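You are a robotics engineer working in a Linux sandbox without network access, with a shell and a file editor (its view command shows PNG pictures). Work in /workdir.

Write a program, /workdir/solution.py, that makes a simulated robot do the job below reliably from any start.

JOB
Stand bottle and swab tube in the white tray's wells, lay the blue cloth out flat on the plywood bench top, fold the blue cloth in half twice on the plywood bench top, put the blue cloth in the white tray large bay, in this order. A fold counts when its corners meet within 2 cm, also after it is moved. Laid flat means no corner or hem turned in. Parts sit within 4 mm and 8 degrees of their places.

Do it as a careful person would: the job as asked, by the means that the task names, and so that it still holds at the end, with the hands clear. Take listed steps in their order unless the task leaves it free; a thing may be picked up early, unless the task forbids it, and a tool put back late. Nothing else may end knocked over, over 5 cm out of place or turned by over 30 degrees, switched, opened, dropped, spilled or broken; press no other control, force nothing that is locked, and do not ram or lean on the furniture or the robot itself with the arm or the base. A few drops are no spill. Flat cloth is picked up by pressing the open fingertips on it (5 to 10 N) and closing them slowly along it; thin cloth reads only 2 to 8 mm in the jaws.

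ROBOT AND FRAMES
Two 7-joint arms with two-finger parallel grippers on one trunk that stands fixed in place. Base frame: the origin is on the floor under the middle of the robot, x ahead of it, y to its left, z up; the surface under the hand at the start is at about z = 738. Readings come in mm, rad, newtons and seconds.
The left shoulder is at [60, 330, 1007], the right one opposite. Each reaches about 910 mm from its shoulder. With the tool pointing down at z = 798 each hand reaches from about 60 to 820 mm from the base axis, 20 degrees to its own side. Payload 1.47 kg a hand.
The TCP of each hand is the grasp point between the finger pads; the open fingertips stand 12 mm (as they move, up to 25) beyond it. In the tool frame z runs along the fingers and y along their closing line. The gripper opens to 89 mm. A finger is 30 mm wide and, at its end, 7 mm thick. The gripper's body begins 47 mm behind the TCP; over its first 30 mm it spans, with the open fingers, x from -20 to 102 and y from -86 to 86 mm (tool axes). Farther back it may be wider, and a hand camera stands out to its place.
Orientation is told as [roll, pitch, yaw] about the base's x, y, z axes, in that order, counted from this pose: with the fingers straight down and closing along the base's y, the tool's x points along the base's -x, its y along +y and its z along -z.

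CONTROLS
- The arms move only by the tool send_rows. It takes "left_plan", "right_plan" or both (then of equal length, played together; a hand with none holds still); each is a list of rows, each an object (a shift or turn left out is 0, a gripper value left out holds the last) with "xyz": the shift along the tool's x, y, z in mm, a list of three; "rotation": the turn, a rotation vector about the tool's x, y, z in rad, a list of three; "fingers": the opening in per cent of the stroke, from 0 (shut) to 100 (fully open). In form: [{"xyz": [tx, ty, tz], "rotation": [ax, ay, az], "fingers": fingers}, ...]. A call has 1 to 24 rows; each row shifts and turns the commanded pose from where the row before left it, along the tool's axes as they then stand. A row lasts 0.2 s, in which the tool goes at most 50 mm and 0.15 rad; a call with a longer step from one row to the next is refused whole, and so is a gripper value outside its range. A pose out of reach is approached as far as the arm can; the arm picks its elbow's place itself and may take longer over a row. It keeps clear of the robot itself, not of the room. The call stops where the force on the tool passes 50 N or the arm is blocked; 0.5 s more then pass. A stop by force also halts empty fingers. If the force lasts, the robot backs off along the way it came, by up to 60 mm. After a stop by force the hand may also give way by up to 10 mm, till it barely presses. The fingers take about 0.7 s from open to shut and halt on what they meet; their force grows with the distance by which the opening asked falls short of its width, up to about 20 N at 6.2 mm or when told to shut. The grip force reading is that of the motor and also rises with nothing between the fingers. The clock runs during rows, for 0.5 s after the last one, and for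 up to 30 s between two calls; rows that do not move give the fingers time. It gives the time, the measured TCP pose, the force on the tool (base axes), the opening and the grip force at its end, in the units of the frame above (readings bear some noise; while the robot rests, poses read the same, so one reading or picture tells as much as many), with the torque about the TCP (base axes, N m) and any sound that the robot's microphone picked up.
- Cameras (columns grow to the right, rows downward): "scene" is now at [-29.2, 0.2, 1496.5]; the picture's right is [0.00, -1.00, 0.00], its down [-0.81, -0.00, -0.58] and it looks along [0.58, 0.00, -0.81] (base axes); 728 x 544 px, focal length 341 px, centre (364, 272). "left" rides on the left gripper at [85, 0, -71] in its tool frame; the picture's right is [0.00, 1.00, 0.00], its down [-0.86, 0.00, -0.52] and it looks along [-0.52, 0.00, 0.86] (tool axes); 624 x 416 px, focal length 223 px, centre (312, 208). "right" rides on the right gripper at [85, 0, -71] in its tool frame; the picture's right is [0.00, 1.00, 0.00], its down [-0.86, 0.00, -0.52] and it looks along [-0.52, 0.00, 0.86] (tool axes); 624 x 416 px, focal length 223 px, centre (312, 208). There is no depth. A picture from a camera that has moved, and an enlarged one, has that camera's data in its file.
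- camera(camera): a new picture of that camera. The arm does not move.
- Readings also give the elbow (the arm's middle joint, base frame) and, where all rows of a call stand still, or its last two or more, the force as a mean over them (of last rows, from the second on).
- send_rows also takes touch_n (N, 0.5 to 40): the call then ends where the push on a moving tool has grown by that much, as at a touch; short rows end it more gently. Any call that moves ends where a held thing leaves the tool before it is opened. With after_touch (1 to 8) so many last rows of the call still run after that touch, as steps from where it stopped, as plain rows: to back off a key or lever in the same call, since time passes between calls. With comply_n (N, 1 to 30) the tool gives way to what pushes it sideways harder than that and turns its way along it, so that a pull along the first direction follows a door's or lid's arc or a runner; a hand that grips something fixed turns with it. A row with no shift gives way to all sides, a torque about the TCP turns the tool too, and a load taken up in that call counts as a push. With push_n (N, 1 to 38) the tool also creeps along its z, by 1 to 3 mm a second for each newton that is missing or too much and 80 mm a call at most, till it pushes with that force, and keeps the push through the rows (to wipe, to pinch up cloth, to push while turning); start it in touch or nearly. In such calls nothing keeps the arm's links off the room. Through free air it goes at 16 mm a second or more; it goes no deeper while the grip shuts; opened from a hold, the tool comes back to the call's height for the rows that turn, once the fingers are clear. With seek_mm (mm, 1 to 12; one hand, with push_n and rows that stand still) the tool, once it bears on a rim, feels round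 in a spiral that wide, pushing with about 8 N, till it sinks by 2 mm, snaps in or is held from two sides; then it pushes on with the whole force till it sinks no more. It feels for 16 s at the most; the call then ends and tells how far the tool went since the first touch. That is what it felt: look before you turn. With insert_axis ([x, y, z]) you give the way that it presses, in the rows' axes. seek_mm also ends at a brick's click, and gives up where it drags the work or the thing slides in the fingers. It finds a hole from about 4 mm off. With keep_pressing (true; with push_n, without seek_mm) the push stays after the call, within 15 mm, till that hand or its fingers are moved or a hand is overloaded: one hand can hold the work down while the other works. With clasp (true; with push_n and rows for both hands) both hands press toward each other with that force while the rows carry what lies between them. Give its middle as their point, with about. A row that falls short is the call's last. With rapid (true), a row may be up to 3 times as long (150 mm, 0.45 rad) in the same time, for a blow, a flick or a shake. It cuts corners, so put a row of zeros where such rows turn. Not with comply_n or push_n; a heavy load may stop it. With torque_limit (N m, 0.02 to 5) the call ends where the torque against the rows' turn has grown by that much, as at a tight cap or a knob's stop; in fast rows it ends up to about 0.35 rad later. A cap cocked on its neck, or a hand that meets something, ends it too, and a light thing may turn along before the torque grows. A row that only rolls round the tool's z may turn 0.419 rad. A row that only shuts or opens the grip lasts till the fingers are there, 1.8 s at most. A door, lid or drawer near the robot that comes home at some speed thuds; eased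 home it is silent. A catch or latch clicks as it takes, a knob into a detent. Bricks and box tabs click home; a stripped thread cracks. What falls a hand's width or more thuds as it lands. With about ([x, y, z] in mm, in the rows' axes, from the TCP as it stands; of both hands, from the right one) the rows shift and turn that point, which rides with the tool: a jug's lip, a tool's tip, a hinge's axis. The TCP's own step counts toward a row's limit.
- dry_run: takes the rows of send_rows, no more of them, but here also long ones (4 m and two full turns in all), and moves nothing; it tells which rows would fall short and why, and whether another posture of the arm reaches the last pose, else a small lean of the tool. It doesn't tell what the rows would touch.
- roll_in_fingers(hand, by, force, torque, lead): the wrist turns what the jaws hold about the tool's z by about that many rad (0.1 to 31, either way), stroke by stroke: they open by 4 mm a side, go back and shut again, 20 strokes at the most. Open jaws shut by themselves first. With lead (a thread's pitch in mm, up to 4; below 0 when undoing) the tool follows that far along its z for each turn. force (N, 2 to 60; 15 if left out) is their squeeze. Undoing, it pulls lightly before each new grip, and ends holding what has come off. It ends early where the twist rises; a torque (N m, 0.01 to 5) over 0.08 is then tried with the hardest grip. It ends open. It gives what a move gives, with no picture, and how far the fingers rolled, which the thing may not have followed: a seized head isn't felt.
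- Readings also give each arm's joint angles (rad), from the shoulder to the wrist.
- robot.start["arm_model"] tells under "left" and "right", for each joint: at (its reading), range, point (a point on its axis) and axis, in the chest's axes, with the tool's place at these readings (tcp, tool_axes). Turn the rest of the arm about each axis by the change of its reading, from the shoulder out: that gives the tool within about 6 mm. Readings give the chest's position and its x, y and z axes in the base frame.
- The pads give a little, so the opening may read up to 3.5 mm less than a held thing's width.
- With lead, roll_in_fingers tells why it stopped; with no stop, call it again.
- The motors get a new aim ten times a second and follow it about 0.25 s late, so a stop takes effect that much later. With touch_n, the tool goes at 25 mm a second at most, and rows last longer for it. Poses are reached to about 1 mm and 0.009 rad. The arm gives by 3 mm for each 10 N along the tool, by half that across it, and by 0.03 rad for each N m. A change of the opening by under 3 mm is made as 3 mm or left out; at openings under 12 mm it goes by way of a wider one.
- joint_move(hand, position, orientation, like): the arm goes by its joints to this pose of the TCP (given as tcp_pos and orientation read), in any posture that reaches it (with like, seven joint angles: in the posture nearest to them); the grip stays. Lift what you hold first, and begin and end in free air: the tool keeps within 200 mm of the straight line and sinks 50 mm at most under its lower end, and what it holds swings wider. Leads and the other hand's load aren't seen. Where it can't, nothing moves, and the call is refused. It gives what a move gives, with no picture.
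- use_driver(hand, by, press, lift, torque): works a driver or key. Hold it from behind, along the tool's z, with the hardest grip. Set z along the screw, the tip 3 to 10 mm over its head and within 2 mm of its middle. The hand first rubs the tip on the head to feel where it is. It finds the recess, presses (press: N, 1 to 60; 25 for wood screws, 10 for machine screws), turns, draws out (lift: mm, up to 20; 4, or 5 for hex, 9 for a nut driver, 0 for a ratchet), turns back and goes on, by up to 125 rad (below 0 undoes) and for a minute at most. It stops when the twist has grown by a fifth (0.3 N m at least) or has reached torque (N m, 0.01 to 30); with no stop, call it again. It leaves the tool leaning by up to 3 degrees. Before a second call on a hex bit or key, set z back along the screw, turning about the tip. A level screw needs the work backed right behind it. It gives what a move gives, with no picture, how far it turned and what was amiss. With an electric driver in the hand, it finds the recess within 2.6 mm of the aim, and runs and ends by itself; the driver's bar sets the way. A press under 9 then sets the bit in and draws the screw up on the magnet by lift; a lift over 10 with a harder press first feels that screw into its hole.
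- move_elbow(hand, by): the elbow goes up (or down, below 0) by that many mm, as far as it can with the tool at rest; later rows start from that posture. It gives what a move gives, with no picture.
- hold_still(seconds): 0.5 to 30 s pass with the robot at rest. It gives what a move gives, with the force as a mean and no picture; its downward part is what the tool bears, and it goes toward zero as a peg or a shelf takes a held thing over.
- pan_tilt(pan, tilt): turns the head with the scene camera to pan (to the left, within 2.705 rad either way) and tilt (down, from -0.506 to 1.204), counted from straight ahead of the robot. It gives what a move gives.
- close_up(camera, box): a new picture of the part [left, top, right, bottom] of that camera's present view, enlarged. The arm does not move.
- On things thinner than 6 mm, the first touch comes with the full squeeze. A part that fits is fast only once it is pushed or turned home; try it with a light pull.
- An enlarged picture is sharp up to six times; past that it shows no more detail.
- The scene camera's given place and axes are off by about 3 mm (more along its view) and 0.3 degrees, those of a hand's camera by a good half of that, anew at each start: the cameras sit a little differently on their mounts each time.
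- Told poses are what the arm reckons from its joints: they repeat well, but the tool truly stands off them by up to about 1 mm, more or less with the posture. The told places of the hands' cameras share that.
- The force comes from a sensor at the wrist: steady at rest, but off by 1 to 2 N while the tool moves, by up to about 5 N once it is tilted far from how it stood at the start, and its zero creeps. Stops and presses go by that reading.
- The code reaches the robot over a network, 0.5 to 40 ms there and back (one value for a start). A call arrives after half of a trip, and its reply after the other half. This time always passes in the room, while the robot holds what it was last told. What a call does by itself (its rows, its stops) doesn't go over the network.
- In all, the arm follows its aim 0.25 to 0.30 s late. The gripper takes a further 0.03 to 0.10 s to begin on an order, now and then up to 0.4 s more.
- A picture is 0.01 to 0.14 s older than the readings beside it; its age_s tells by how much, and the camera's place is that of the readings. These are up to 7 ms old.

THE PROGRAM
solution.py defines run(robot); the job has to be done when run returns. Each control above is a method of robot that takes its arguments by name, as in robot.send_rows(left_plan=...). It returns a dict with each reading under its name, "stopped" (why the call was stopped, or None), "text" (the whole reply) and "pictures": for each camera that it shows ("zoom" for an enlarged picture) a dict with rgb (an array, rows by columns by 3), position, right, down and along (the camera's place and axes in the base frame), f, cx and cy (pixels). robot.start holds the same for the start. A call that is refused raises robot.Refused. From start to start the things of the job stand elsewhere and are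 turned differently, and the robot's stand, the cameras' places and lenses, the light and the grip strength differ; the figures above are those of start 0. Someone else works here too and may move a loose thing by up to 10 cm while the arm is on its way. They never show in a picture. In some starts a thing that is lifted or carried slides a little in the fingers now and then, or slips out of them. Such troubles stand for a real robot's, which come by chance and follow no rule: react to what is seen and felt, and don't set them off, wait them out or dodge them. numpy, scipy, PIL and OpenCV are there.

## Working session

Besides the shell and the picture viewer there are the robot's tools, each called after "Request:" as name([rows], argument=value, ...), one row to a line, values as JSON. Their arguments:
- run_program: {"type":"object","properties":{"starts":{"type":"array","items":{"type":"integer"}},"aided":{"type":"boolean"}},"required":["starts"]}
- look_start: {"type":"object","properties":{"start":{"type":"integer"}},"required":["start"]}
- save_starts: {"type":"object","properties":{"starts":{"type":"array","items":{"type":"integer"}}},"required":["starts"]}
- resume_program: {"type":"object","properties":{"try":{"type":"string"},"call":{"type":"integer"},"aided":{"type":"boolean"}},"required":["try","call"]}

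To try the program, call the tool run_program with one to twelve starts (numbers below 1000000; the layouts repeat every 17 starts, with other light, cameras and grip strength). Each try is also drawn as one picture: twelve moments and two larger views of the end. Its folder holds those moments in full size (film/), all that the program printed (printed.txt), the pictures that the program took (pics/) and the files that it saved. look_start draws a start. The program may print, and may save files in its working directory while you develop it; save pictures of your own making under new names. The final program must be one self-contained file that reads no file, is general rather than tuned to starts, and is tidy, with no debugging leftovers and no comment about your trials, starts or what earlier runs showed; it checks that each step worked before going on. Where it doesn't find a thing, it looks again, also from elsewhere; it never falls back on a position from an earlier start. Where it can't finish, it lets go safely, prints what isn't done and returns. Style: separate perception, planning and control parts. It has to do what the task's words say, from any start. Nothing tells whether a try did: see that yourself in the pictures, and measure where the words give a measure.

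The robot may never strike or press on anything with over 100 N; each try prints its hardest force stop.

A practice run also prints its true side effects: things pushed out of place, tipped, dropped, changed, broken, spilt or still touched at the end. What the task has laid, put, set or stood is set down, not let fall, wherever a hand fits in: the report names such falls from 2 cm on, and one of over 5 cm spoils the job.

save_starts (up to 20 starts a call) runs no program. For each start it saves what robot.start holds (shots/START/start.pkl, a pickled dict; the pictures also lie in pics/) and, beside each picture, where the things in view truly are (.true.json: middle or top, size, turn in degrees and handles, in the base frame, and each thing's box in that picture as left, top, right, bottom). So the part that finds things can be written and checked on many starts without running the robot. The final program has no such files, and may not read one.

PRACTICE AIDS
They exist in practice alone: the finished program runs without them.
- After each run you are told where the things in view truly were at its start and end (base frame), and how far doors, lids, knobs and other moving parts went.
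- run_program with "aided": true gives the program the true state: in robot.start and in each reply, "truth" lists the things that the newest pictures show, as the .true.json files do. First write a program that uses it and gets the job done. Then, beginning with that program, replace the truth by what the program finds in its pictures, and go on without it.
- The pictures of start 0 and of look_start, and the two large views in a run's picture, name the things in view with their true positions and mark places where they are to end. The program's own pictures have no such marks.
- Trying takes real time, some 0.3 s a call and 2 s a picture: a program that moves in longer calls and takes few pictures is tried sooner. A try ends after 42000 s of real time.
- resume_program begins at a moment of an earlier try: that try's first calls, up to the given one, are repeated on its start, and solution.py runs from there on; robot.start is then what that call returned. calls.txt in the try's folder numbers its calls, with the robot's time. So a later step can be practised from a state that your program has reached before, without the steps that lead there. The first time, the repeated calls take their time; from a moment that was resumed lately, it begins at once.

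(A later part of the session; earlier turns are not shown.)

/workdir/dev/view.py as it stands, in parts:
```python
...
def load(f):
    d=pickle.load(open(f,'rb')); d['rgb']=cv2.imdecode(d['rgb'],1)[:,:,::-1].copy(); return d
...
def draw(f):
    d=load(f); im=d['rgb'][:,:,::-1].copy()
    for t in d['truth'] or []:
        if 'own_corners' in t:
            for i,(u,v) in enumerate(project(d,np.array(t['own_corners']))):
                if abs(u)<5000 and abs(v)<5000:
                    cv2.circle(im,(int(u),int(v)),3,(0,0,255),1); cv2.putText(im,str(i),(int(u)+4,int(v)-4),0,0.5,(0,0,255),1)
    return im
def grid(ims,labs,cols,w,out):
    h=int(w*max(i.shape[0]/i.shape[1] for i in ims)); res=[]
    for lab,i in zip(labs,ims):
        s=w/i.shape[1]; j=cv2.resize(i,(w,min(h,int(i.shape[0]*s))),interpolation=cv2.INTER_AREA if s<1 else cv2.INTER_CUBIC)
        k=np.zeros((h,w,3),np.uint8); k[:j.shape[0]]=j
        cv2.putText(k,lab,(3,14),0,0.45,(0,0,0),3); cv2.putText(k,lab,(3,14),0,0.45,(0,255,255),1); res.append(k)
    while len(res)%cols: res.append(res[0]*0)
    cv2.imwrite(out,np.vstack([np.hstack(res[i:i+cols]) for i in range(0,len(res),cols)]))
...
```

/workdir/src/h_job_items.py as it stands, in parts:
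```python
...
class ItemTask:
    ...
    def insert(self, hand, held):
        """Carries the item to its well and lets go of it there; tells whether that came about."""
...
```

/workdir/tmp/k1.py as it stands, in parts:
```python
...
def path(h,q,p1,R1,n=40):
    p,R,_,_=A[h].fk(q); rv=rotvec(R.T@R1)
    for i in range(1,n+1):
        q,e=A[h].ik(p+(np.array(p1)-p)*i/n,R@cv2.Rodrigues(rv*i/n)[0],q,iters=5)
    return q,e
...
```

Request:
run_program(starts=[1,2,4,5,6,10,11,12,13,14,15,16], aided=true)

```text
start 1: the program ran to its end; ended at 481 s after 256 calls; force stops 0; side effects: none; picture: runs/043_start1/film.png
truly, at the start (base frame, mm): orange cleaner bottle middle [436.0, -287.0, 761.0], turned -100.0 degrees; green swab tube middle [441.0, -367.0, 756.0], turned -106.0 degrees; blue cloth middle [597.0, -334.0, 764.0], its own corners [[709.0, -410.0, 744.0], [674.0, -322.0, 744.0], [532.0, -265.0, 745.0], [542.0, -390.0, 755.0]], 26% lying open; plywood bench top top [752.0, 98.0, 743.0], turned -96.0 degrees; white tray large bay top [532.0, 220.0, 747.0], turned -96.0 degrees; white cleaning tray middle [568.0, 216.0, 757.0], turned -96.0 degrees
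truly, at the end (base frame, mm): orange cleaner bottle middle [681.0, 261.0, 805.0], turned -53.0 degrees; green swab tube middle [669.0, 156.0, 786.0], turned -81.0 degrees; blue cloth middle [525.0, 211.0, 749.0], its own corners [[441.0, 139.0, 749.0], [440.0, 139.0, 748.0], [430.0, 150.0, 747.0], [440.0, 139.0, 750.0]], 27% lying open; plywood bench top top [752.0, 98.0, 743.0], turned -96.0 degrees; white tray large bay top [531.0, 224.0, 747.0], turned -96.0 degrees; white cleaning tray middle [566.0, 220.0, 757.0], turned -96.0 degrees
26 s 48 p 88 D 99 b3 b4 99 b1 b1 100 z7 diag 472 471 fold1 o 2.3 2.3 e1 e-2 52 G1 (2 -1) (3 -2) fold2 un(l2.3) o 3.2 2.9 e-0 e-12 27 G2=22 stow o 3.2 27 G3=16 True

start 2: the program ran to its end; ended at 646 s after 334 calls; force stops 0; side effects: none; picture: runs/043_start2/film.png
truly, at the start (base frame, mm): orange cleaner bottle middle [427.0, -161.0, 760.0], turned -85.0 degrees; green swab tube middle [424.0, -218.0, 754.0], turned -91.0 degrees; blue cloth middle [579.0, -156.0, 762.0], its own corners [[704.0, -212.0, 742.0], [654.0, -131.0, 742.0], [504.0, -99.0, 742.0], [529.0, -219.0, 753.0]], 28% lying open; plywood bench top top [659.0, 296.0, 742.0], turned -86.0 degrees; white tray large bay top [421.0, 378.0, 745.0], turned -86.0 degrees; white cleaning tray middle [457.0, 381.0, 756.0], turned -86.0 degrees
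truly, at the end (base frame, mm): orange cleaner bottle middle [560.0, 440.0, 804.0], turned -57.0 degrees; green swab tube middle [570.0, 337.0, 785.0], turned -70.0 degrees; blue cloth middle [419.0, 374.0, 748.0], its own corners [[349.0, 286.0, 750.0], [348.0, 286.0, 749.0], [350.0, 289.0, 748.0], [347.0, 292.0, 746.0]], 25% lying open; plywood bench top top [659.0, 296.0, 742.0], turned -86.0 degrees; white tray large bay top [421.0, 378.0, 745.0], turned -86.0 degrees; white cleaning tray middle [457.0, 381.0, 756.0], turned -86.0 degrees
unc 28 s 39 p 60 p 89 D 95 p 77 p 87 D 97 b8 b4 98 b0 b2 98 z6 diag 462 473 fold1 o 2.3 2.3 e-2 e0 53 G1 (-2 1) (2 1) fold2 un(l2.3) o 4.0 3.6 e5 e7 26 G2=12 stow o 3.6 25 G3=7 True

start 4: the program ran to its end; ended at 574 s after 310 calls; force stops 0; side effects: none; picture: runs/043_start4/film.png
truly, at the start (base frame, mm): orange cleaner bottle middle [358.0, -93.0, 751.0], turned -111.0 degrees; green swab tube middle [397.0, -184.0, 745.0], turned -67.0 degrees; blue cloth middle [552.0, -158.0, 754.0], its own corners [[660.0, -241.0, 733.0], [630.0, -152.0, 733.0], [492.0, -84.0, 736.0], [496.0, -205.0, 754.0]], 27% lying open; plywood bench top top [735.0, 262.0, 733.0], turned -99.0 degrees; white tray large bay top [522.0, 398.0, 736.0], turned -99.0 degrees
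truly, at the end (base frame, mm): orange cleaner bottle middle [675.0, 425.0, 796.0], turned -76.0 degrees; green swab tube middle [659.0, 321.0, 777.0], turned -87.0 degrees; blue cloth middle [516.0, 386.0, 739.0], its own corners [[424.0, 318.0, 740.0], [429.0, 324.0, 737.0], [430.0, 317.0, 737.0], [423.0, 319.0, 739.0]], 26% lying open; plywood bench top top [735.0, 262.0, 733.0], turned -99.0 degrees; white tray large bay top [522.0, 398.0, 736.0], turned -99.0 degrees; white cleaning tray middle [558.0, 392.0, 747.0], turned -99.0 degrees; test monitor middle [617.0, -630.0, 829.0], turned -99.0 degrees
27 s 44 p 76 p 96 D 99 b4 b7 99 b0 b1 100 b3 b7 100 b0 b3 100 z2 diag 471 473 fold1 o 2.2 2.2 e1 e0 52 G1 (-0 -1) (-1 1) fold2 o 3.7 4.1 e4 e-10 26 G2=14 stow o 3.3 26 G3=8 True

start 5: the program ran to its end; ended at 646 s after 348 calls; force stops 0; side effects: none; picture: runs/043_start5/film.png
truly, at the start (base frame, mm): orange cleaner bottle middle [419.0, -183.0, 762.0], turned -96.0 degrees; green swab tube middle [418.0, -252.0, 756.0], turned -100.0 degrees; blue cloth middle [567.0, -228.0, 765.0], its own corners [[683.0, -296.0, 745.0], [643.0, -211.0, 745.0], [497.0, -161.0, 748.0], [517.0, -281.0, 765.0]], 26% lying open; plywood bench top top [694.0, 213.0, 744.0], turned -92.0 degrees; white tray large bay top [467.0, 321.0, 748.0], turned -92.0 degrees; white cleaning tray middle [503.0, 319.0, 758.0], turned -92.0 degrees; test monitor middle [691.0, -687.0, 840.0], turned -92.0 degrees
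truly, at the end (base frame, mm): orange cleaner bottle middle [612.0, 369.0, 806.0], turned -78.0 degrees; green swab tube middle [609.0, 268.0, 787.0], turned -65.0 degrees; blue cloth middle [474.0, 311.0, 750.0], its own corners [[397.0, 238.0, 749.0], [392.0, 240.0, 748.0], [391.0, 233.0, 754.0], [393.0, 234.0, 750.0]], 26% lying open; plywood bench top top [694.0, 213.0, 744.0], turned -92.0 degrees; white tray large bay top [468.0, 325.0, 748.0], turned -93.0 degrees; white cleaning tray middle [503.0, 323.0, 758.0], turned -93.0 degrees
27 s 39 p 80 p 91 D 93 p 99 D 99 b4 b9 99 b1 b7 100 b2 b8 100 b2 b7 100 z9 diag 470 466 fold1 o 1.5 2.0 e-8 e2 50 G1 (-1 -2) (4 -2) fold2 o 4.4 4.0 e-4 e-2 27 G2=13 stow o 4.0 26 G3=9 True

start 6: the program ran to its end; ended at 480 s after 266 calls; force stops 0; side effects: none; picture: runs/043_start6/film.png
truly, at the start (base frame, mm): orange cleaner bottle middle [508.0, -157.0, 752.0], turned -86.0 degrees; green swab tube middle [486.0, -221.0, 746.0], turned -71.0 degrees; blue cloth middle [656.0, -151.0, 754.0], its own corners [[784.0, -202.0, 734.0], [731.0, -123.0, 734.0], [580.0, -96.0, 734.0], [609.0, -219.0, 737.0]], 28% lying open; plywood bench top top [723.0, 304.0, 734.0], turned -84.0 degrees; white tray large bay top [482.0, 379.0, 737.0], turned -84.0 degrees; white cleaning tray middle [519.0, 383.0, 748.0], turned -84.0 degrees
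truly, at the end (base frame, mm): orange cleaner bottle middle [625.0, 448.0, 798.0], turned -61.0 degrees; green swab tube middle [638.0, 341.0, 778.0], turned -87.0 degrees; blue cloth middle [484.0, 368.0, 740.0], its own corners [[413.0, 278.0, 739.0], [419.0, 283.0, 738.0], [422.0, 281.0, 738.0], [413.0, 280.0, 739.0]], 26% lying open; plywood bench top top [723.0, 304.0, 734.0], turned -84.0 degrees; white tray large bay top [482.0, 379.0, 737.0], turned -84.0 degrees; white cleaning tray middle [519.0, 383.0, 748.0], turned -84.0 degrees
unc 25 s 38 p 75 p 93 D 99 b3 b6 99 b1 b1 98 z8 diag 469 469 fold1 o 2.4 2.4 e-2 e2 50 G1 (1 0) (-1 -3) fold2 o 4.1 2.8 e0 e2 26 G2=12 stow o 3.2 26 G3=10 True

start 10: the program ran to its end; ended at 578 s after 301 calls; force stops 1, the hardest at 57 N; side effects: none; picture: runs/043_start10/film.png
truly, at the start (base frame, mm): orange cleaner bottle middle [450.0, -218.0, 759.0], turned -93.0 degrees; green swab tube middle [457.0, -297.0, 753.0], turned -68.0 degrees; blue cloth middle [591.0, -226.0, 763.0], its own corners [[718.0, -275.0, 742.0], [664.0, -198.0, 742.0], [514.0, -174.0, 742.0], [546.0, -292.0, 750.0]], 27% lying open; plywood bench top top [648.0, 229.0, 741.0], turned -83.0 degrees; white tray large bay top [406.0, 299.0, 745.0], turned -83.0 degrees; white cleaning tray middle [442.0, 304.0, 755.0], turned -83.0 degrees; test monitor middle [787.0, -660.0, 838.0], turned -83.0 degrees
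truly, at the end (base frame, mm): orange cleaner bottle middle [542.0, 365.0, 804.0], turned -33.0 degrees; green swab tube middle [550.0, 263.0, 785.0], turned -86.0 degrees; blue cloth middle [397.0, 290.0, 748.0], its own corners [[317.0, 205.0, 750.0], [325.0, 209.0, 746.0], [317.0, 213.0, 745.0], [318.0, 216.0, 754.0]], 26% lying open; plywood bench top top [648.0, 229.0, 741.0], turned -83.0 degrees; white tray large bay top [403.0, 303.0, 745.0], turned -85.0 degrees; white cleaning tray middle [439.0, 306.0, 755.0], turned -85.0 degrees
unc 26 s 47 p 74 p 98 D 98 b1 b3 98 b1 b5 99 z5 diag 477 467 fold1 o 1.9 2.4 e-2 e0 53 G1 (-2 3) (2 6) fold2 un(l1.9) un(l2.4) un(l2.4) o 2.9 4.0 e2 e3 26 G2=17 stow o 4.0 26 G3=13 True

start 11: the program ran to its end; ended at 602 s after 320 calls; force stops 1, the hardest at 50 N; side effects: none; picture: runs/043_start11/film.png
truly, at the start (base frame, mm): orange cleaner bottle middle [392.0, -150.0, 760.0], turned -71.0 degrees; green swab tube middle [392.0, -240.0, 755.0], turned -106.0 degrees; blue cloth middle [588.0, -188.0, 763.0], its own corners [[706.0, -255.0, 743.0], [664.0, -170.0, 743.0], [518.0, -122.0, 745.0], [538.0, -242.0, 763.0]], 27% lying open; plywood bench top top [711.0, 254.0, 742.0], turned -91.0 degrees; white tray large bay top [482.0, 359.0, 746.0], turned -91.0 degrees; white cleaning tray middle [519.0, 359.0, 756.0], turned -91.0 degrees
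truly, at the end (base frame, mm): orange cleaner bottle middle [628.0, 408.0, 805.0], turned -78.0 degrees; green swab tube middle [626.0, 302.0, 786.0], turned -75.0 degrees; blue cloth middle [476.0, 348.0, 748.0], its own corners [[389.0, 279.0, 749.0], [398.0, 270.0, 751.0], [395.0, 269.0, 752.0], [396.0, 268.0, 754.0]], 26% lying open; plywood bench top top [711.0, 254.0, 742.0], turned -91.0 degrees; white tray large bay top [482.0, 359.0, 746.0], turned -91.0 degrees; white cleaning tray middle [518.0, 358.0, 756.0], turned -91.0 degrees
27 s 43 p 68 p 92 D 98 b5 b2 98 b0 b0 96 b0 b7 96 b0 b0 98 z12 diag 469 468 fold1 o 1.9 1.9 e3 e0 51 G1 (1 -2) (3 -2) fold2 un(l2.4) o 3.1 4.3 e3 e0 26 G2=21 stow o 3.1 26 G3=14 True

start 12: the program ran to its end; ended at 1603 s after 887 calls; force stops 1, the hardest at 50 N; side effects: none; picture: runs/043_start12/film.png
truly, at the start (base frame, mm): orange cleaner bottle middle [410.0, -111.0, 759.0], turned -80.0 degrees; green swab tube middle [390.0, -213.0, 753.0], turned -63.0 degrees; blue cloth middle [579.0, -142.0, 762.0], its own corners [[699.0, -206.0, 741.0], [656.0, -123.0, 741.0], [508.0, -79.0, 744.0], [531.0, -198.0, 762.0]], 27% lying open; plywood bench top top [690.0, 303.0, 741.0], turned -90.0 degrees; white tray large bay top [458.0, 402.0, 744.0], turned -90.0 degrees; white cleaning tray middle [495.0, 402.0, 755.0], turned -90.0 degrees
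truly, at the end (base frame, mm): orange cleaner bottle middle [601.0, 452.0, 803.0], turned -73.0 degrees; green swab tube middle [597.0, 349.0, 784.0], turned -70.0 degrees; blue cloth middle [448.0, 395.0, 747.0], its own corners [[361.0, 325.0, 747.0], [371.0, 314.0, 745.0], [369.0, 316.0, 746.0], [373.0, 315.0, 750.0]], 26% lying open; plywood bench top top [690.0, 303.0, 741.0], turned -90.0 degrees; white tray large bay top [454.0, 405.0, 744.0], turned -92.0 degrees; white cleaning tray middle [490.0, 404.0, 755.0], turned -92.0 degrees; test monitor middle [722.0, -597.0, 837.0], turned -90.0 degrees
27 s 31 p 51 p 96 D 98 b4 b4 98 b0 b? 92 b? b? 89 p un(l2.8 r1.0) 91 p 92 D 96 b13 b2 93 b1 b0 96 b17 b1 96 b1 b1 97 p 97 D 97 b10 b1 92 p 97 D 98 b2 b? 98 b0 b2 99 b2 b7 100 b1 b2 100 p 96 D 100 b7 b1 100 b4 b? 100 b7 b1 100 b4 b? 100 p 97 D 99 b5 b2 100 b0 b0 94 b4 b1 95 b0 b0 100 z1 diag 473 472 fold1 o 2.1 2.1 e0 e0 53 G1 (0 -2) (1 -2) fold2 un(l2.4) o 3.5 2.8 e-3 e4 27 G2=24 stow o 4.5 26 G3=16 True

start 13: the program ran to its end; ended at 630 s after 328 calls; force stops 0; side effects: none; picture: runs/043_start13/film.png
truly, at the start (base frame, mm): orange cleaner bottle middle [476.0, -141.0, 756.0], turned -92.0 degrees; green swab tube middle [454.0, -210.0, 750.0], turned -75.0 degrees; blue cloth middle [639.0, -135.0, 757.0], its own corners [[770.0, -172.0, 738.0], [710.0, -98.0, 738.0], [558.0, -88.0, 738.0], [600.0, -204.0, 744.0]], 28% lying open; plywood bench top top [658.0, 326.0, 737.0], turned -78.0 degrees; white tray large bay top [410.0, 375.0, 741.0], turned -78.0 degrees; white cleaning tray middle [447.0, 383.0, 752.0], turned -78.0 degrees
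truly, at the end (base frame, mm): orange cleaner bottle middle [548.0, 457.0, 803.0], turned -60.0 degrees; green swab tube middle [566.0, 351.0, 783.0], turned -70.0 degrees; blue cloth middle [413.0, 369.0, 744.0], its own corners [[354.0, 273.0, 742.0], [349.0, 277.0, 742.0], [354.0, 272.0, 743.0], [357.0, 275.0, 743.0]], 25% lying open; plywood bench top top [658.0, 326.0, 737.0], turned -78.0 degrees; white tray large bay top [408.0, 376.0, 741.0], turned -79.0 degrees; white cleaning tray middle [445.0, 383.0, 752.0], turned -79.0 degrees
28 s 38 p 60 p 58 p 99 D 99 b1 b3 99 b11 b4 100 b1 b2 100 b8 b2 100 z20 diag 476 464 fold1 o 2.4 2.4 e1 e4 53 G1 (3 -3) (3 -3) fold2 o 4.4 4.1 e2 e2 26 G2=12 stow o 4.4 25 G3=8 True

start 14: the program ran to its end; ended at 509 s after 281 calls; force stops 0; side effects: none; picture: runs/043_start14/film.png
truly, at the start (base frame, mm): orange cleaner bottle middle [352.0, -143.0, 749.0], turned -85.0 degrees; green swab tube middle [388.0, -241.0, 743.0], turned -87.0 degrees; blue cloth middle [559.0, -216.0, 752.0], its own corners [[680.0, -276.0, 731.0], [634.0, -194.0, 731.0], [485.0, -154.0, 734.0], [512.0, -273.0, 751.0]], 27% lying open; plywood bench top top [656.0, 233.0, 730.0], turned -88.0 degrees; white tray large bay top [420.0, 324.0, 734.0], turned -88.0 degrees; white cleaning tray middle [457.0, 326.0, 745.0], turned -88.0 degrees
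truly, at the end (base frame, mm): orange cleaner bottle middle [568.0, 381.0, 795.0], turned -75.0 degrees; green swab tube middle [572.0, 273.0, 776.0], turned -24.0 degrees; blue cloth middle [416.0, 308.0, 737.0], its own corners [[343.0, 218.0, 738.0], [345.0, 226.0, 735.0], [345.0, 223.0, 736.0], [344.0, 220.0, 737.0]], 26% lying open; plywood bench top top [656.0, 233.0, 730.0], turned -88.0 degrees; white tray large bay top [419.0, 323.0, 734.0], turned -88.0 degrees; white cleaning tray middle [456.0, 324.0, 745.0], turned -88.0 degrees
27 s 41 p 81 D 94 p 96 D 100 b1 b5 100 b3 b2 100 z6 diag 471 471 fold1 o 2.0 2.4 e4 e4 52 G1 (0 -2) (-1 -3) fold2 un(r2.4) o 3.6 3.6 e2 e1 27 G2=13 stow o 3.2 26 G3=9 True

start 15: the program ran to its end; ended at 494 s after 262 calls; force stops 0; side effects: none; picture: runs/043_start15/film.png
truly, at the start (base frame, mm): orange cleaner bottle middle [358.0, -112.0, 751.0], turned -103.0 degrees; green swab tube middle [355.0, -205.0, 745.0], turned -83.0 degrees; blue cloth middle [518.0, -154.0, 753.0], its own corners [[633.0, -227.0, 733.0], [596.0, -140.0, 733.0], [452.0, -79.0, 737.0], [460.0, -209.0, 740.0]], 28% lying open; plywood bench top top [666.0, 281.0, 732.0], turned -94.0 degrees; white tray large bay top [442.0, 399.0, 736.0], turned -94.0 degrees; white cleaning tray middle [480.0, 396.0, 747.0], turned -94.0 degrees
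truly, at the end (base frame, mm): orange cleaner bottle middle [596.0, 440.0, 797.0], turned -70.0 degrees; green swab tube middle [588.0, 333.0, 778.0], turned -69.0 degrees; blue cloth middle [440.0, 396.0, 739.0], its own corners [[356.0, 322.0, 737.0], [354.0, 325.0, 737.0], [353.0, 320.0, 739.0], [353.0, 320.0, 738.0]], 26% lying open; plywood bench top top [666.0, 281.0, 732.0], turned -94.0 degrees; white tray large bay top [442.0, 399.0, 736.0], turned -94.0 degrees; white cleaning tray middle [480.0, 396.0, 747.0], turned -94.0 degrees; test monitor middle [623.0, -618.0, 829.0], turned -94.0 degrees
28 s 41 p 56 p 93 D 97 b0 b4 99 b0 b2 99 z5 diag 471 474 fold1 o 2.3 2.3 e6 e5 52 G1 (-1 0) (1 -1) fold2 o 3.9 4.4 e-1 e4 27 G2=11 stow o 4.4 26 G3=5 True

start 16: the program ran to its end; ended at 87 s after 52 calls; force stops 0; side effects: none; picture: runs/043_start16/film.png
truly, at the start (base frame, mm): orange cleaner bottle middle [400.0, -189.0, 758.0], turned -94.0 degrees; green swab tube middle [409.0, -248.0, 753.0], turned -84.0 degrees; blue cloth middle [558.0, -215.0, 761.0], its own corners [[684.0, -268.0, 741.0], [632.0, -189.0, 741.0], [481.0, -158.0, 743.0], [514.0, -277.0, 757.0]], 27% lying open; plywood bench top top [631.0, 238.0, 740.0], turned -85.0 degrees; white tray large bay top [391.0, 316.0, 744.0], turned -85.0 degrees; white cleaning tray middle [427.0, 320.0, 754.0], turned -85.0 degrees
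truly, at the end (base frame, mm): orange cleaner bottle middle [533.0, 381.0, 803.0], turned -15.0 degrees; green swab tube middle [409.0, -248.0, 753.0], turned -84.0 degrees; blue cloth middle [559.0, -215.0, 761.0], its own corners [[684.0, -268.0, 741.0], [632.0, -189.0, 741.0], [481.0, -158.0, 743.0], [514.0, -277.0, 757.0]], 27% lying open; plywood bench top top [631.0, 238.0, 740.0], turned -85.0 degrees; white tray large bay top [391.0, 316.0, 744.0], turned -85.0 degrees; white cleaning tray middle [427.0, 320.0, 754.0], turned -85.0 degrees
ation=angles.tolist(), like=posture.tolist())
                                          ^^^^^^^^^^^^^^^^^^^^^^^^^^^^^^^^^^^^^^^^^^^^^^^^^^^
  File "solution.py", line 2033, in call
    t = time.time(); r = f(**kw); s.calls += 1
                         ~^^^^^^
           ~~~~~~~~~~~~^^
Refused: it found no way there; nothing moved
```

```bash
cd /workdir; for s in 10 11 12; do echo "== $s"; grep -n -i -B6 -A3 "force on the tool\|passed\| N;" runs/043_start$s/log.txt | grep -v "^--" | cut -c1-210 | tail -12; done; echo; for d in runs/042_start9 runs/043_start*; do echo -n "${d#*start}: "; grep -h "offsets\|say e\|say G2" $d/log.txt | sed 's/   >> //; s/say //' | tail -5 | tr '\n' ' '; echo; done
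```

```text
== 10
288-       right [526.1, -178.6, 1085.2] F [0.0, 1.7, 0.1] o 9.9 26.2 q [-0.2, 0.0, 0.5, 1.6, -0.0, 1.4, 1.8]
289-142 send_rows t=279.8 wall 9.9 {'right_plan': 9, 'left_plan': 9} 
580-       left [376.1, -54.5, 771.0] F [0.3, 0.8, 5.5] o 11.2 0.7 q [0.2, 0.5, 0.8, 2.2, -1.0, 0.7, 1.8]
581-260 send_rows t=499.1 wall 35.6 {'left_plan': 3} 
582-       left [374.8, -53.6, 770.0] F [-0.1, 0.2, 2.9] o 2.4 7.8 q [0.2, 0.5, 0.8, 2.2, -1.0, 0.7, 1.8]
583-261 send_rows t=500.0 wall 4.4 {'left_plan': 2, 'right_plan': 2} 
584-       left [374.4, -52.1, 788.6] F [-0.6, -0.2, -0.2] o 2.4 7.7 q [0.2, 0.5, 0.8, 2.2, -0.9, 0.7, 1.8]
585-       right [506.3, -35.3, 787.1] F [1.1, 0.2, -0.3] o 4.0 10.0 q [0.3, 0.6, 0.3, 1.7, -0.1, 1.1, 0.5]
586:262 send_rows t=501.0 wall 4.4 {'left_plan': 2, 'right_plan': 2} stopped in row 2 (right hand): the force on the tool passed its limit at 57 N (the readings are from after the stop); th
587-       left [375.2, -52.6, 770.7] F [-0.6, -0.3, 1.0] o 2.4 7.0 q [0.2, 0.5, 0.7, 2.2, -1.0, 0.7, 1.8]
588-       right [506.7, -35.3, 770.1] F [0.5, 0.1, 0.2] o 3.5 9.7 q [0.3, 0.7, 0.3, 1.7, -0.1, 1.0, 0.5]
589-   >> say un(l2.4)
== 11
270-       right [429.3, -22.6, 1091.0] F [0.0, 0.0, 0.3] o 2.4 3.7 q [0.2, 0.0, 0.5, 1.7, -0.0, 1.5, 0.7]
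271-133 send_rows t=245.0 wall 12.8 {'left_plan': 7, 'right_plan': 7} 
625-280 send_rows t=524.8 wall 30.8 {'left_plan': 3, 'right_plan': 3} 
626-       left [398.4, -1.2, 771.0] F [1.0, -0.8, 2.0] o 2.4 5.2 q [0.4, 0.3, 0.4, 2.3, -0.8, 0.4, 1.5]
627-       right [532.4, -2.4, 771.6] F [-0.8, 0.8, 5.7] o 4.8 7.3 q [0.2, 0.8, 0.5, 1.5, -0.3, 1.1, 0.7]
628-281 send_rows t=525.7 wall 5.0 {'left_plan': 2, 'right_plan': 2} 
629-       left [398.0, 0.1, 788.9] F [-0.1, -0.8, -1.1] o 2.4 4.3 q [0.4, 0.3, 0.4, 2.4, -0.7, 0.4, 1.4]
630-       right [532.2, -2.5, 788.1] F [-0.1, 0.4, 0.3] o 4.8 6.4 q [0.2, 0.8, 0.5, 1.5, -0.3, 1.2, 0.7]
631:282 send_rows t=526.8 wall 3.7 {'left_plan': 2, 'right_plan': 2} stopped in row 2 (right hand): the force on the tool passed its limit at 50 N (the readings are from after the stop); th
632-       left [397.7, -1.0, 771.1] F [0.3, -0.9, 1.4] o 2.4 4.9 q [0.4, 0.3, 0.4, 2.3, -0.8, 0.4, 1.5]
633-       right [531.5, -2.4, 771.8] F [-0.1, 0.2, 0.3] o 4.3 5.8 q [0.2, 0.8, 0.5, 1.5, -0.3, 1.1, 0.7]
634-   >> say un(l2.4)
== 12
1703-729 send_rows t=1313.5 wall 2.0 {'left_plan': 2, 'push_n': 4.0} 
1704-       left [481.8, 104.9, 767.0] F [-2.1, 0.3, 5.5] o 0.0 20.0 q [-0.1, 0.4, 0.6, 2.2, -0.4, 0.6, 1.6]
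1979-846 send_rows t=1522.8 wall 20.9 {'left_plan': 3, 'right_plan': 3} 
1980-       left [384.2, -4.5, 770.9] F [-1.3, -0.6, 3.2] o 2.4 3.3 q [0.4, 0.3, 0.4, 2.4, -0.8, 0.4, 1.5]
1981-       right [517.2, -1.2, 768.9] F [-0.4, 0.8, 4.9] o 2.8 26.7 q [0.3, 0.7, 0.3, 1.6, -0.1, 1.1, 0.6]
1982-847 send_rows t=1523.8 wall 3.1 {'left_plan': 2, 'right_plan': 2} 
1983-       left [383.6, -3.6, 789.1] F [-0.8, 0.1, -0.6] o 2.4 2.7 q [0.4, 0.3, 0.4, 2.4, -0.7, 0.5, 1.4]
1984-       right [515.8, -2.5, 785.8] F [0.0, -0.1, -0.1] o 2.8 26.8 q [0.3, 0.7, 0.3, 1.6, -0.1, 1.1, 0.6]
1985:848 send_rows t=1524.8 wall 3.0 {'left_plan': 2, 'right_plan': 2} stopped in row 2 (right hand): the force on the tool passed its limit at 50 N (the readings are from after the stop); th
1986-       left [383.5, -2.9, 771.1] F [-0.9, 0.1, 0.0] o 2.4 2.7 q [0.4, 0.3, 0.4, 2.4, -0.8, 0.4, 1.5]
1987-       right [515.7, -2.5, 769.6] F [-0.1, -0.1, 0.5] o 2.8 26.9 q [0.3, 0.7, 0.3, 1.6, -0.1, 1.1, 0.6]
1988-   >> say un(l2.4)

9: e-4 e-5 G2=20 offsets (18 -9 0) (18 -8 3) (13 -8 4) offsets (12 -5 -2) (12 -5 1) (7 -7 2) 
1: e-0 e-12 G2=22 offsets (17 -15 0) (16 -15 0) (15 -14 1) offsets (10 -11 1) (10 -12 2) (10 -11 3) 
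10: e2 e3 G2=17 offsets (7 -10 0) (10 -2 4) (-2 1 9) offsets (5 -7 1) (8 1 5) (-3 -1 9) 
11: e3 e0 G2=21 offsets (17 -12 1) (17 -8 3) (16 -7 5) offsets (9 -9 2) (10 -6 3) (11 -7 5) 
12: e-3 e4 G2=24 offsets (19 -14 -2) (15 -10 -1) (15 -11 2) offsets (11 -10 -2) (9 -8 -1) (10 -12 3) 
13: e2 e2 G2=12 offsets (8 -7 0) (6 -10 1) (10 -6 1) offsets (5 -4 0) (4 -7 1) (6 -4 1) 
14: e2 e1 G2=13 offsets (7 -3 0) (12 -5 0) (13 -3 1) offsets (3 0 1) (6 1 2) (8 2 3) 
15: e-1 e4 G2=11 offsets (5 -3 0) (9 -2 1) (11 -3 2) offsets (3 -2 0) (5 1 1) (5 1 2) 
16: 
2: e5 e7 G2=12 offsets (5 -6 1) (10 -3 1) (10 -4 3) offsets (3 -3 2) (6 -1 3) (6 -2 4) 
4: e4 e-10 G2=14 offsets (12 -5 1) (14 4 2) (13 2 3) offsets (7 -2 0) (6 5 2) (7 4 3) 
5: e-4 e-2 G2=13 offsets (4 -8 1) (10 -5 2) (11 -2 6) offsets (2 -5 1) (6 -1 2) (7 1 6) 
6: e0 e2 G2=12 offsets (2 -3 1) (11 3 0) (12 4 1) offsets (2 -3 0) (2 6 1) (4 7 1) 
```

```bash
cd /workdir && tail -12 runs/043_start16/log.txt | cut -c1-200; tail -3 runs/043_start16/calls.txt | cut -c1-400
```

```text
45 send_rows t=80.2 wall 3.4 {'left_plan': 18, 'touch_n': 2.5} stopped in row 14 (left hand): the force on the tool changed by as much as was asked; the commanded pose now lies on the
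       left [533.0, 381.1, 828.2] F [-0.1, 0.1, 0.0] o 35.3 27.7 q [0.1, 0.2, -0.2, 2.2, 0.1, 0.7, -1.6]
46 send_rows t=81.6 wall 1.0 {'left_plan': 2} 
       left [532.9, 381.2, 828.0] F [-0.2, 0.1, 0.1] o 59.2 0.2 q [0.1, 0.2, -0.2, 2.2, 0.1, 0.7, -1.6]
47 send_rows t=83.0 wall 0.9 {'left_plan': 4} 
       left [532.4, 381.2, 895.9] F [0.0, 0.0, -0.4] o 59.2 0.0 q [0.1, 0.1, -0.2, 2.1, 0.0, 0.9, -1.6]
48 send_rows t=84.4 wall 1.2 {'left_plan': 4} 
       left [532.7, 381.2, 1009.4] F [-0.1, 0.2, -0.2] o 59.2 0.1 q [0.1, -0.0, -0.2, 1.9, 0.0, 1.2, -1.6]
49 send_rows t=86.2 wall 1.2 {'left_plan': 6} 
       left [329.6, 479.9, 1009.1] F [0.1, 0.0, 0.1] o 59.2 0.1 q [-0.2, -0.6, -0.3, 2.4, -0.1, 1.3, -1.1]
50 close_up scene snap 14 wall 0.8
51 close_up scene snap 15 wall 0.9
49 86.2 s send_rows
50 86.2 s close_up
51 86.5 s close_up
```

```bash
cd /workdir && cat > dev/crop.py <<'E'
"""crop.py run name off half width cols starts: pictures cropped round the cloth's corners"""
import sys,os,glob,pickle,cv2,numpy as np; sys.path.insert(0,'dev')
import view
run,name,off,w,cols=sys.argv[1],sys.argv[2],int(sys.argv[3]),int(sys.argv[4]),int(sys.argv[5]); ims=[];labs=[]
for s in sys.argv[6:]:
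    s,_,which=s.partition(':'); D=f'runs/{run}_start{s}'
    k=[int(a[-7:-4]) for a in sorted(glob.glob(D+'/act*.pkl')) if pickle.load(open(a,'rb'))['name']==name][int(which or -1)]
    f=glob.glob(D+'/snap%03d*'%(k+off))[0]; im=view.draw(f); b=(im[:,:,0].astype(int)-im[:,:,2]>45).astype(np.uint8)
    n,l,st,_=cv2.connectedComponentsWithStats(b); x,y,W,H=st[1+np.argmax(st[1:,4])][:4]; m=int(max(W,H)*0.58); cx,cy=x+W//2,y+H//2
    ims.append(np.clip(im[max(cy-m,0):cy+m,max(cx-m,0):cx+m]*1.35,0,255).astype(np.uint8)); labs.append(s)
view.grid(ims,labs,cols,w,'tmp/a.png')
E
python dev/crop.py 043 stow 0 380 4 1 11 12 10 13 14 15 6
```

```text
(no output)
```

View /workdir/tmp/a.png

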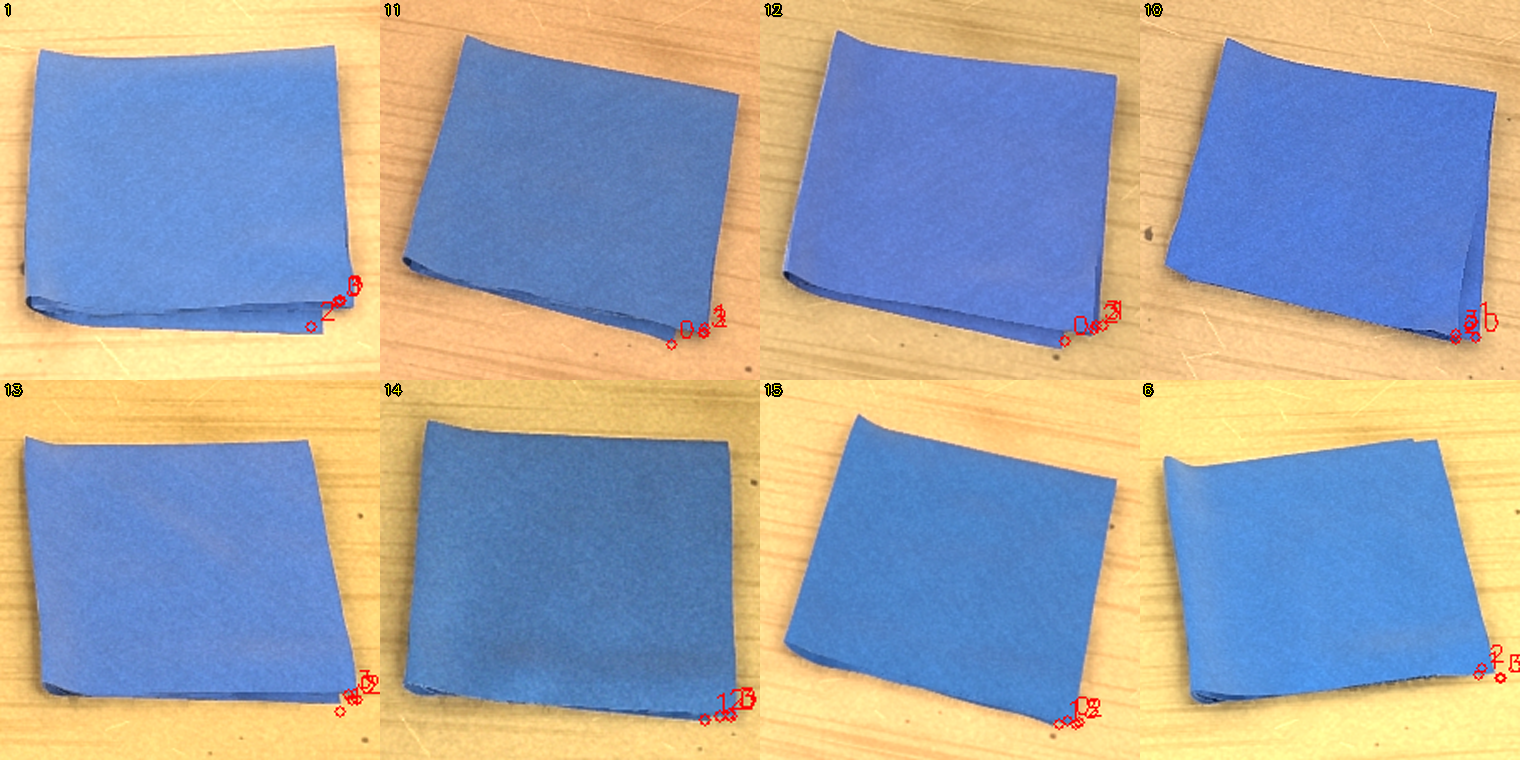

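```bash
cd /workdir && grep -h "room" runs/043_start*/log.txt | awk '{print $NF}' | sort -n | uniq -c | sort -rn | head -3; grep -n ">> #\|say b\|>> diag" runs/043_start12/log.txt | sed 's/   >> //; s/room.*//' | sed -n '8,32p' | tr '\n' ';' | cut -c1-1500; echo; awk '/>> #.*stroke/{n++} n==4' runs/043_start12/log.txt | cut -c1-120 | sed 's/ q \[.*//; s/wall [0-9.]* //' | head -44
```

```text
     60 528
     15 529
     14 534
284:#35 0.96 draw rl 1:46 2:52 lead 89 dir 89;319:diag [472.6 455.8] at [270.6 360.6] ;320:#39 0.98 stroke r 0:69 lead -135 dir -135;325:#40 0.98 stroke l 2:74 lead 43 dir 43;358:say b4;360:say b4;370:diag [473.  455.7] at [270.5 360.3] ;371:#45 0.98 stroke r 3:62 lead -47 dir -47;376:#46 0.98 stroke l 1:68 lead 134 dir 134;412:say b0;414:say b?;424:diag [460.8 440.9] at [291.5 340. ] ;425:#51 0.92 stroke r 3:59 lead -47 dir -47;432:#52 0.92 stroke l 1:74 lead 134 dir 134;465:say b?;467:say b?;479:diag [464.8 417.1] at [320.2 309.6] ;480:#57 0.89 pair lr 1:27 0:29 lead -179 dir -180;519:diag [431.4 466. ] at [314.  310.3] ;520:#61 0.91 pair rl 3:32 2:41 lead -2 dir 0;570:diag [445.6 458.8] at [273.  297.2] ;571:#65 0.92 draw rl 0:48 1:46 lead -175 dir -175;606:diag [464.1 455.9] at [206.2 291.8] ;607:#69 0.96 stroke r 3:74 lead -41 dir -41;614:#70 0.96 stroke l 1:67 lead 139 dir 139;

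   >> #46 0.98 stroke l 1:68 lead 134 dir 134
176 send_rows t=336.0 {'left_plan': 17} 
       left [450.1, 175.3, 852.4] F [0.1, 0.1, -0.1] o 0.0 20.6
177 close_up left snap 47 wall 0.7
   >> shift [ 2. -4.  0.]
178 send_rows t=337.0 {'right_plan': 2} 
       right [658.7, -56.1, 796.8] F [0.3, -0.1, 0.5] o 0.0 21.9
179 send_rows t=338.8 {'right_plan': 6, 'touch_n': 4.0} 
       right [656.9, -54.9, 767.1] F [0.1, -0.2, 0.2] o 0.0 21.7
180 send_rows t=339.7 {'right_plan': 2, 'push_n': 4.0} 
       right [657.7, -54.4, 765.8] F [-0.2, -0.5, 2.9] o 0.0 22.0
181 send_rows t=340.7 {'left_plan': 2} 
       left [451.2, 172.5, 796.9] F [0.2, 0.1, -0.7] o 0.0 20.1
182 send_rows t=342.4 {'left_plan': 6, 'touch_n': 4.0} 
       left [451.4, 172.5, 767.2] F [-0.3, 0.2, -0.3] o 0.0 20.9
183 send_rows t=343.4 {'left_plan': 2, 'push_n': 4.0} 
       left [452.1, 172.4, 766.7] F [-1.5, 0.8, 5.8] o 0.0 20.2
184 send_rows t=345.6 {'right_plan': 8} 
       right [656.7, -54.7, 768.3] F [0.2, -0.3, 0.2] o 0.0 22.2
185 send_rows t=347.7 {'right_plan': 8} 
       right [693.7, -94.8, 766.4] F [-0.5, 0.7, 2.5] o 0.0 22.0
186 send_rows t=348.7 {'right_plan': 2, 'push_n': 4.0} 
       right [693.9, -94.7, 766.3] F [-1.2, 0.3, 3.2] o 0.0 21.5
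187 send_rows t=350.8 {'left_plan': 8} 
       left [451.3, 172.8, 768.9] F [0.0, 0.1, -0.3] o 0.0 20.3
188 send_rows t=353.0 {'left_plan': 8} 
       left [415.1, 211.4, 766.7] F [-1.0, -0.4, 5.1] o 0.0 20.5
189 send_rows t=353.9 {'left_plan': 2, 'push_n': 4.0} 
       left [415.1, 211.4, 766.7] F [-0.8, -0.3, 4.7] o 0.0 20.3
190 send_rows t=354.9 {'right_plan': 2, 'left_plan': 2, 'push_n': 4.0} 
       left [411.8, 215.2, 766.8] F [0.9, -0.6, 3.8] o 0.0 20.4
       right [697.7, -98.5, 766.1] F [-0.9, 0.4, 4.7] o 0.0 21.7
191 send_rows t=357.9 {'left_plan': 12, 'right_plan': 12} 
       left [411.0, 215.1, 865.7] F [-0.2, 0.2, -0.3] o 0.0 19.9
       right [697.7, -98.8, 863.7] F [0.3, -0.4, -0.1] o 0.0 22.3
192 camera right snap 48 wall 0.6
   >> say b0
193 camera left snap 49 wall 0.4
   >> say b?
194 send_rows t=360.3 {'left_plan': 5, 'right_plan': 5} 
       left [411.9, 215.4, 1009.2] F [-0.2, 0.1, -0.5] o 0.0 20.2
       right [613.2, -130.5, 1009.7] F [0.3, -0.2, -0.1] o 0.0 21.4
195 send_rows t=364.1 {'left_plan': 12, 'right_plan': 12} 
       left [329.4, 479.8, 1010.8] F [0.2, 0.2, -0.3] o 0.0 20.1
```

```bash
cd /workdir && grep -B1 "say b?" runs/043_start12/log.txt | grep snap; grep -B1 "say b1[0-9]" runs/043_start12/log.txt | grep snap; f=$(grep -B1 "say b?\|say b1[0-9]" runs/043_start12/log.txt | grep snap | awk '{printf "runs/043_start12/snap%03d_%s.pkl ", $5, $3}'); python dev/view.py 3 500 $f; sed -n '183,184p' runs/043_start12/calls.txt
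```

```text
193 camera left snap 49 wall 0.4
216 camera right snap 54 wall 0.7
217 camera left snap 55 wall 0.4
472 camera left snap 119 wall 0.5
633 camera left snap 157 wall 0.4
683 camera left snap 169 wall 0.4
286 camera right snap 72 wall 0.5
334 camera right snap 84 wall 0.6
414 camera right snap 104 wall 0.6
183 343.4 s send_rows
184 345.6 s send_rows
```

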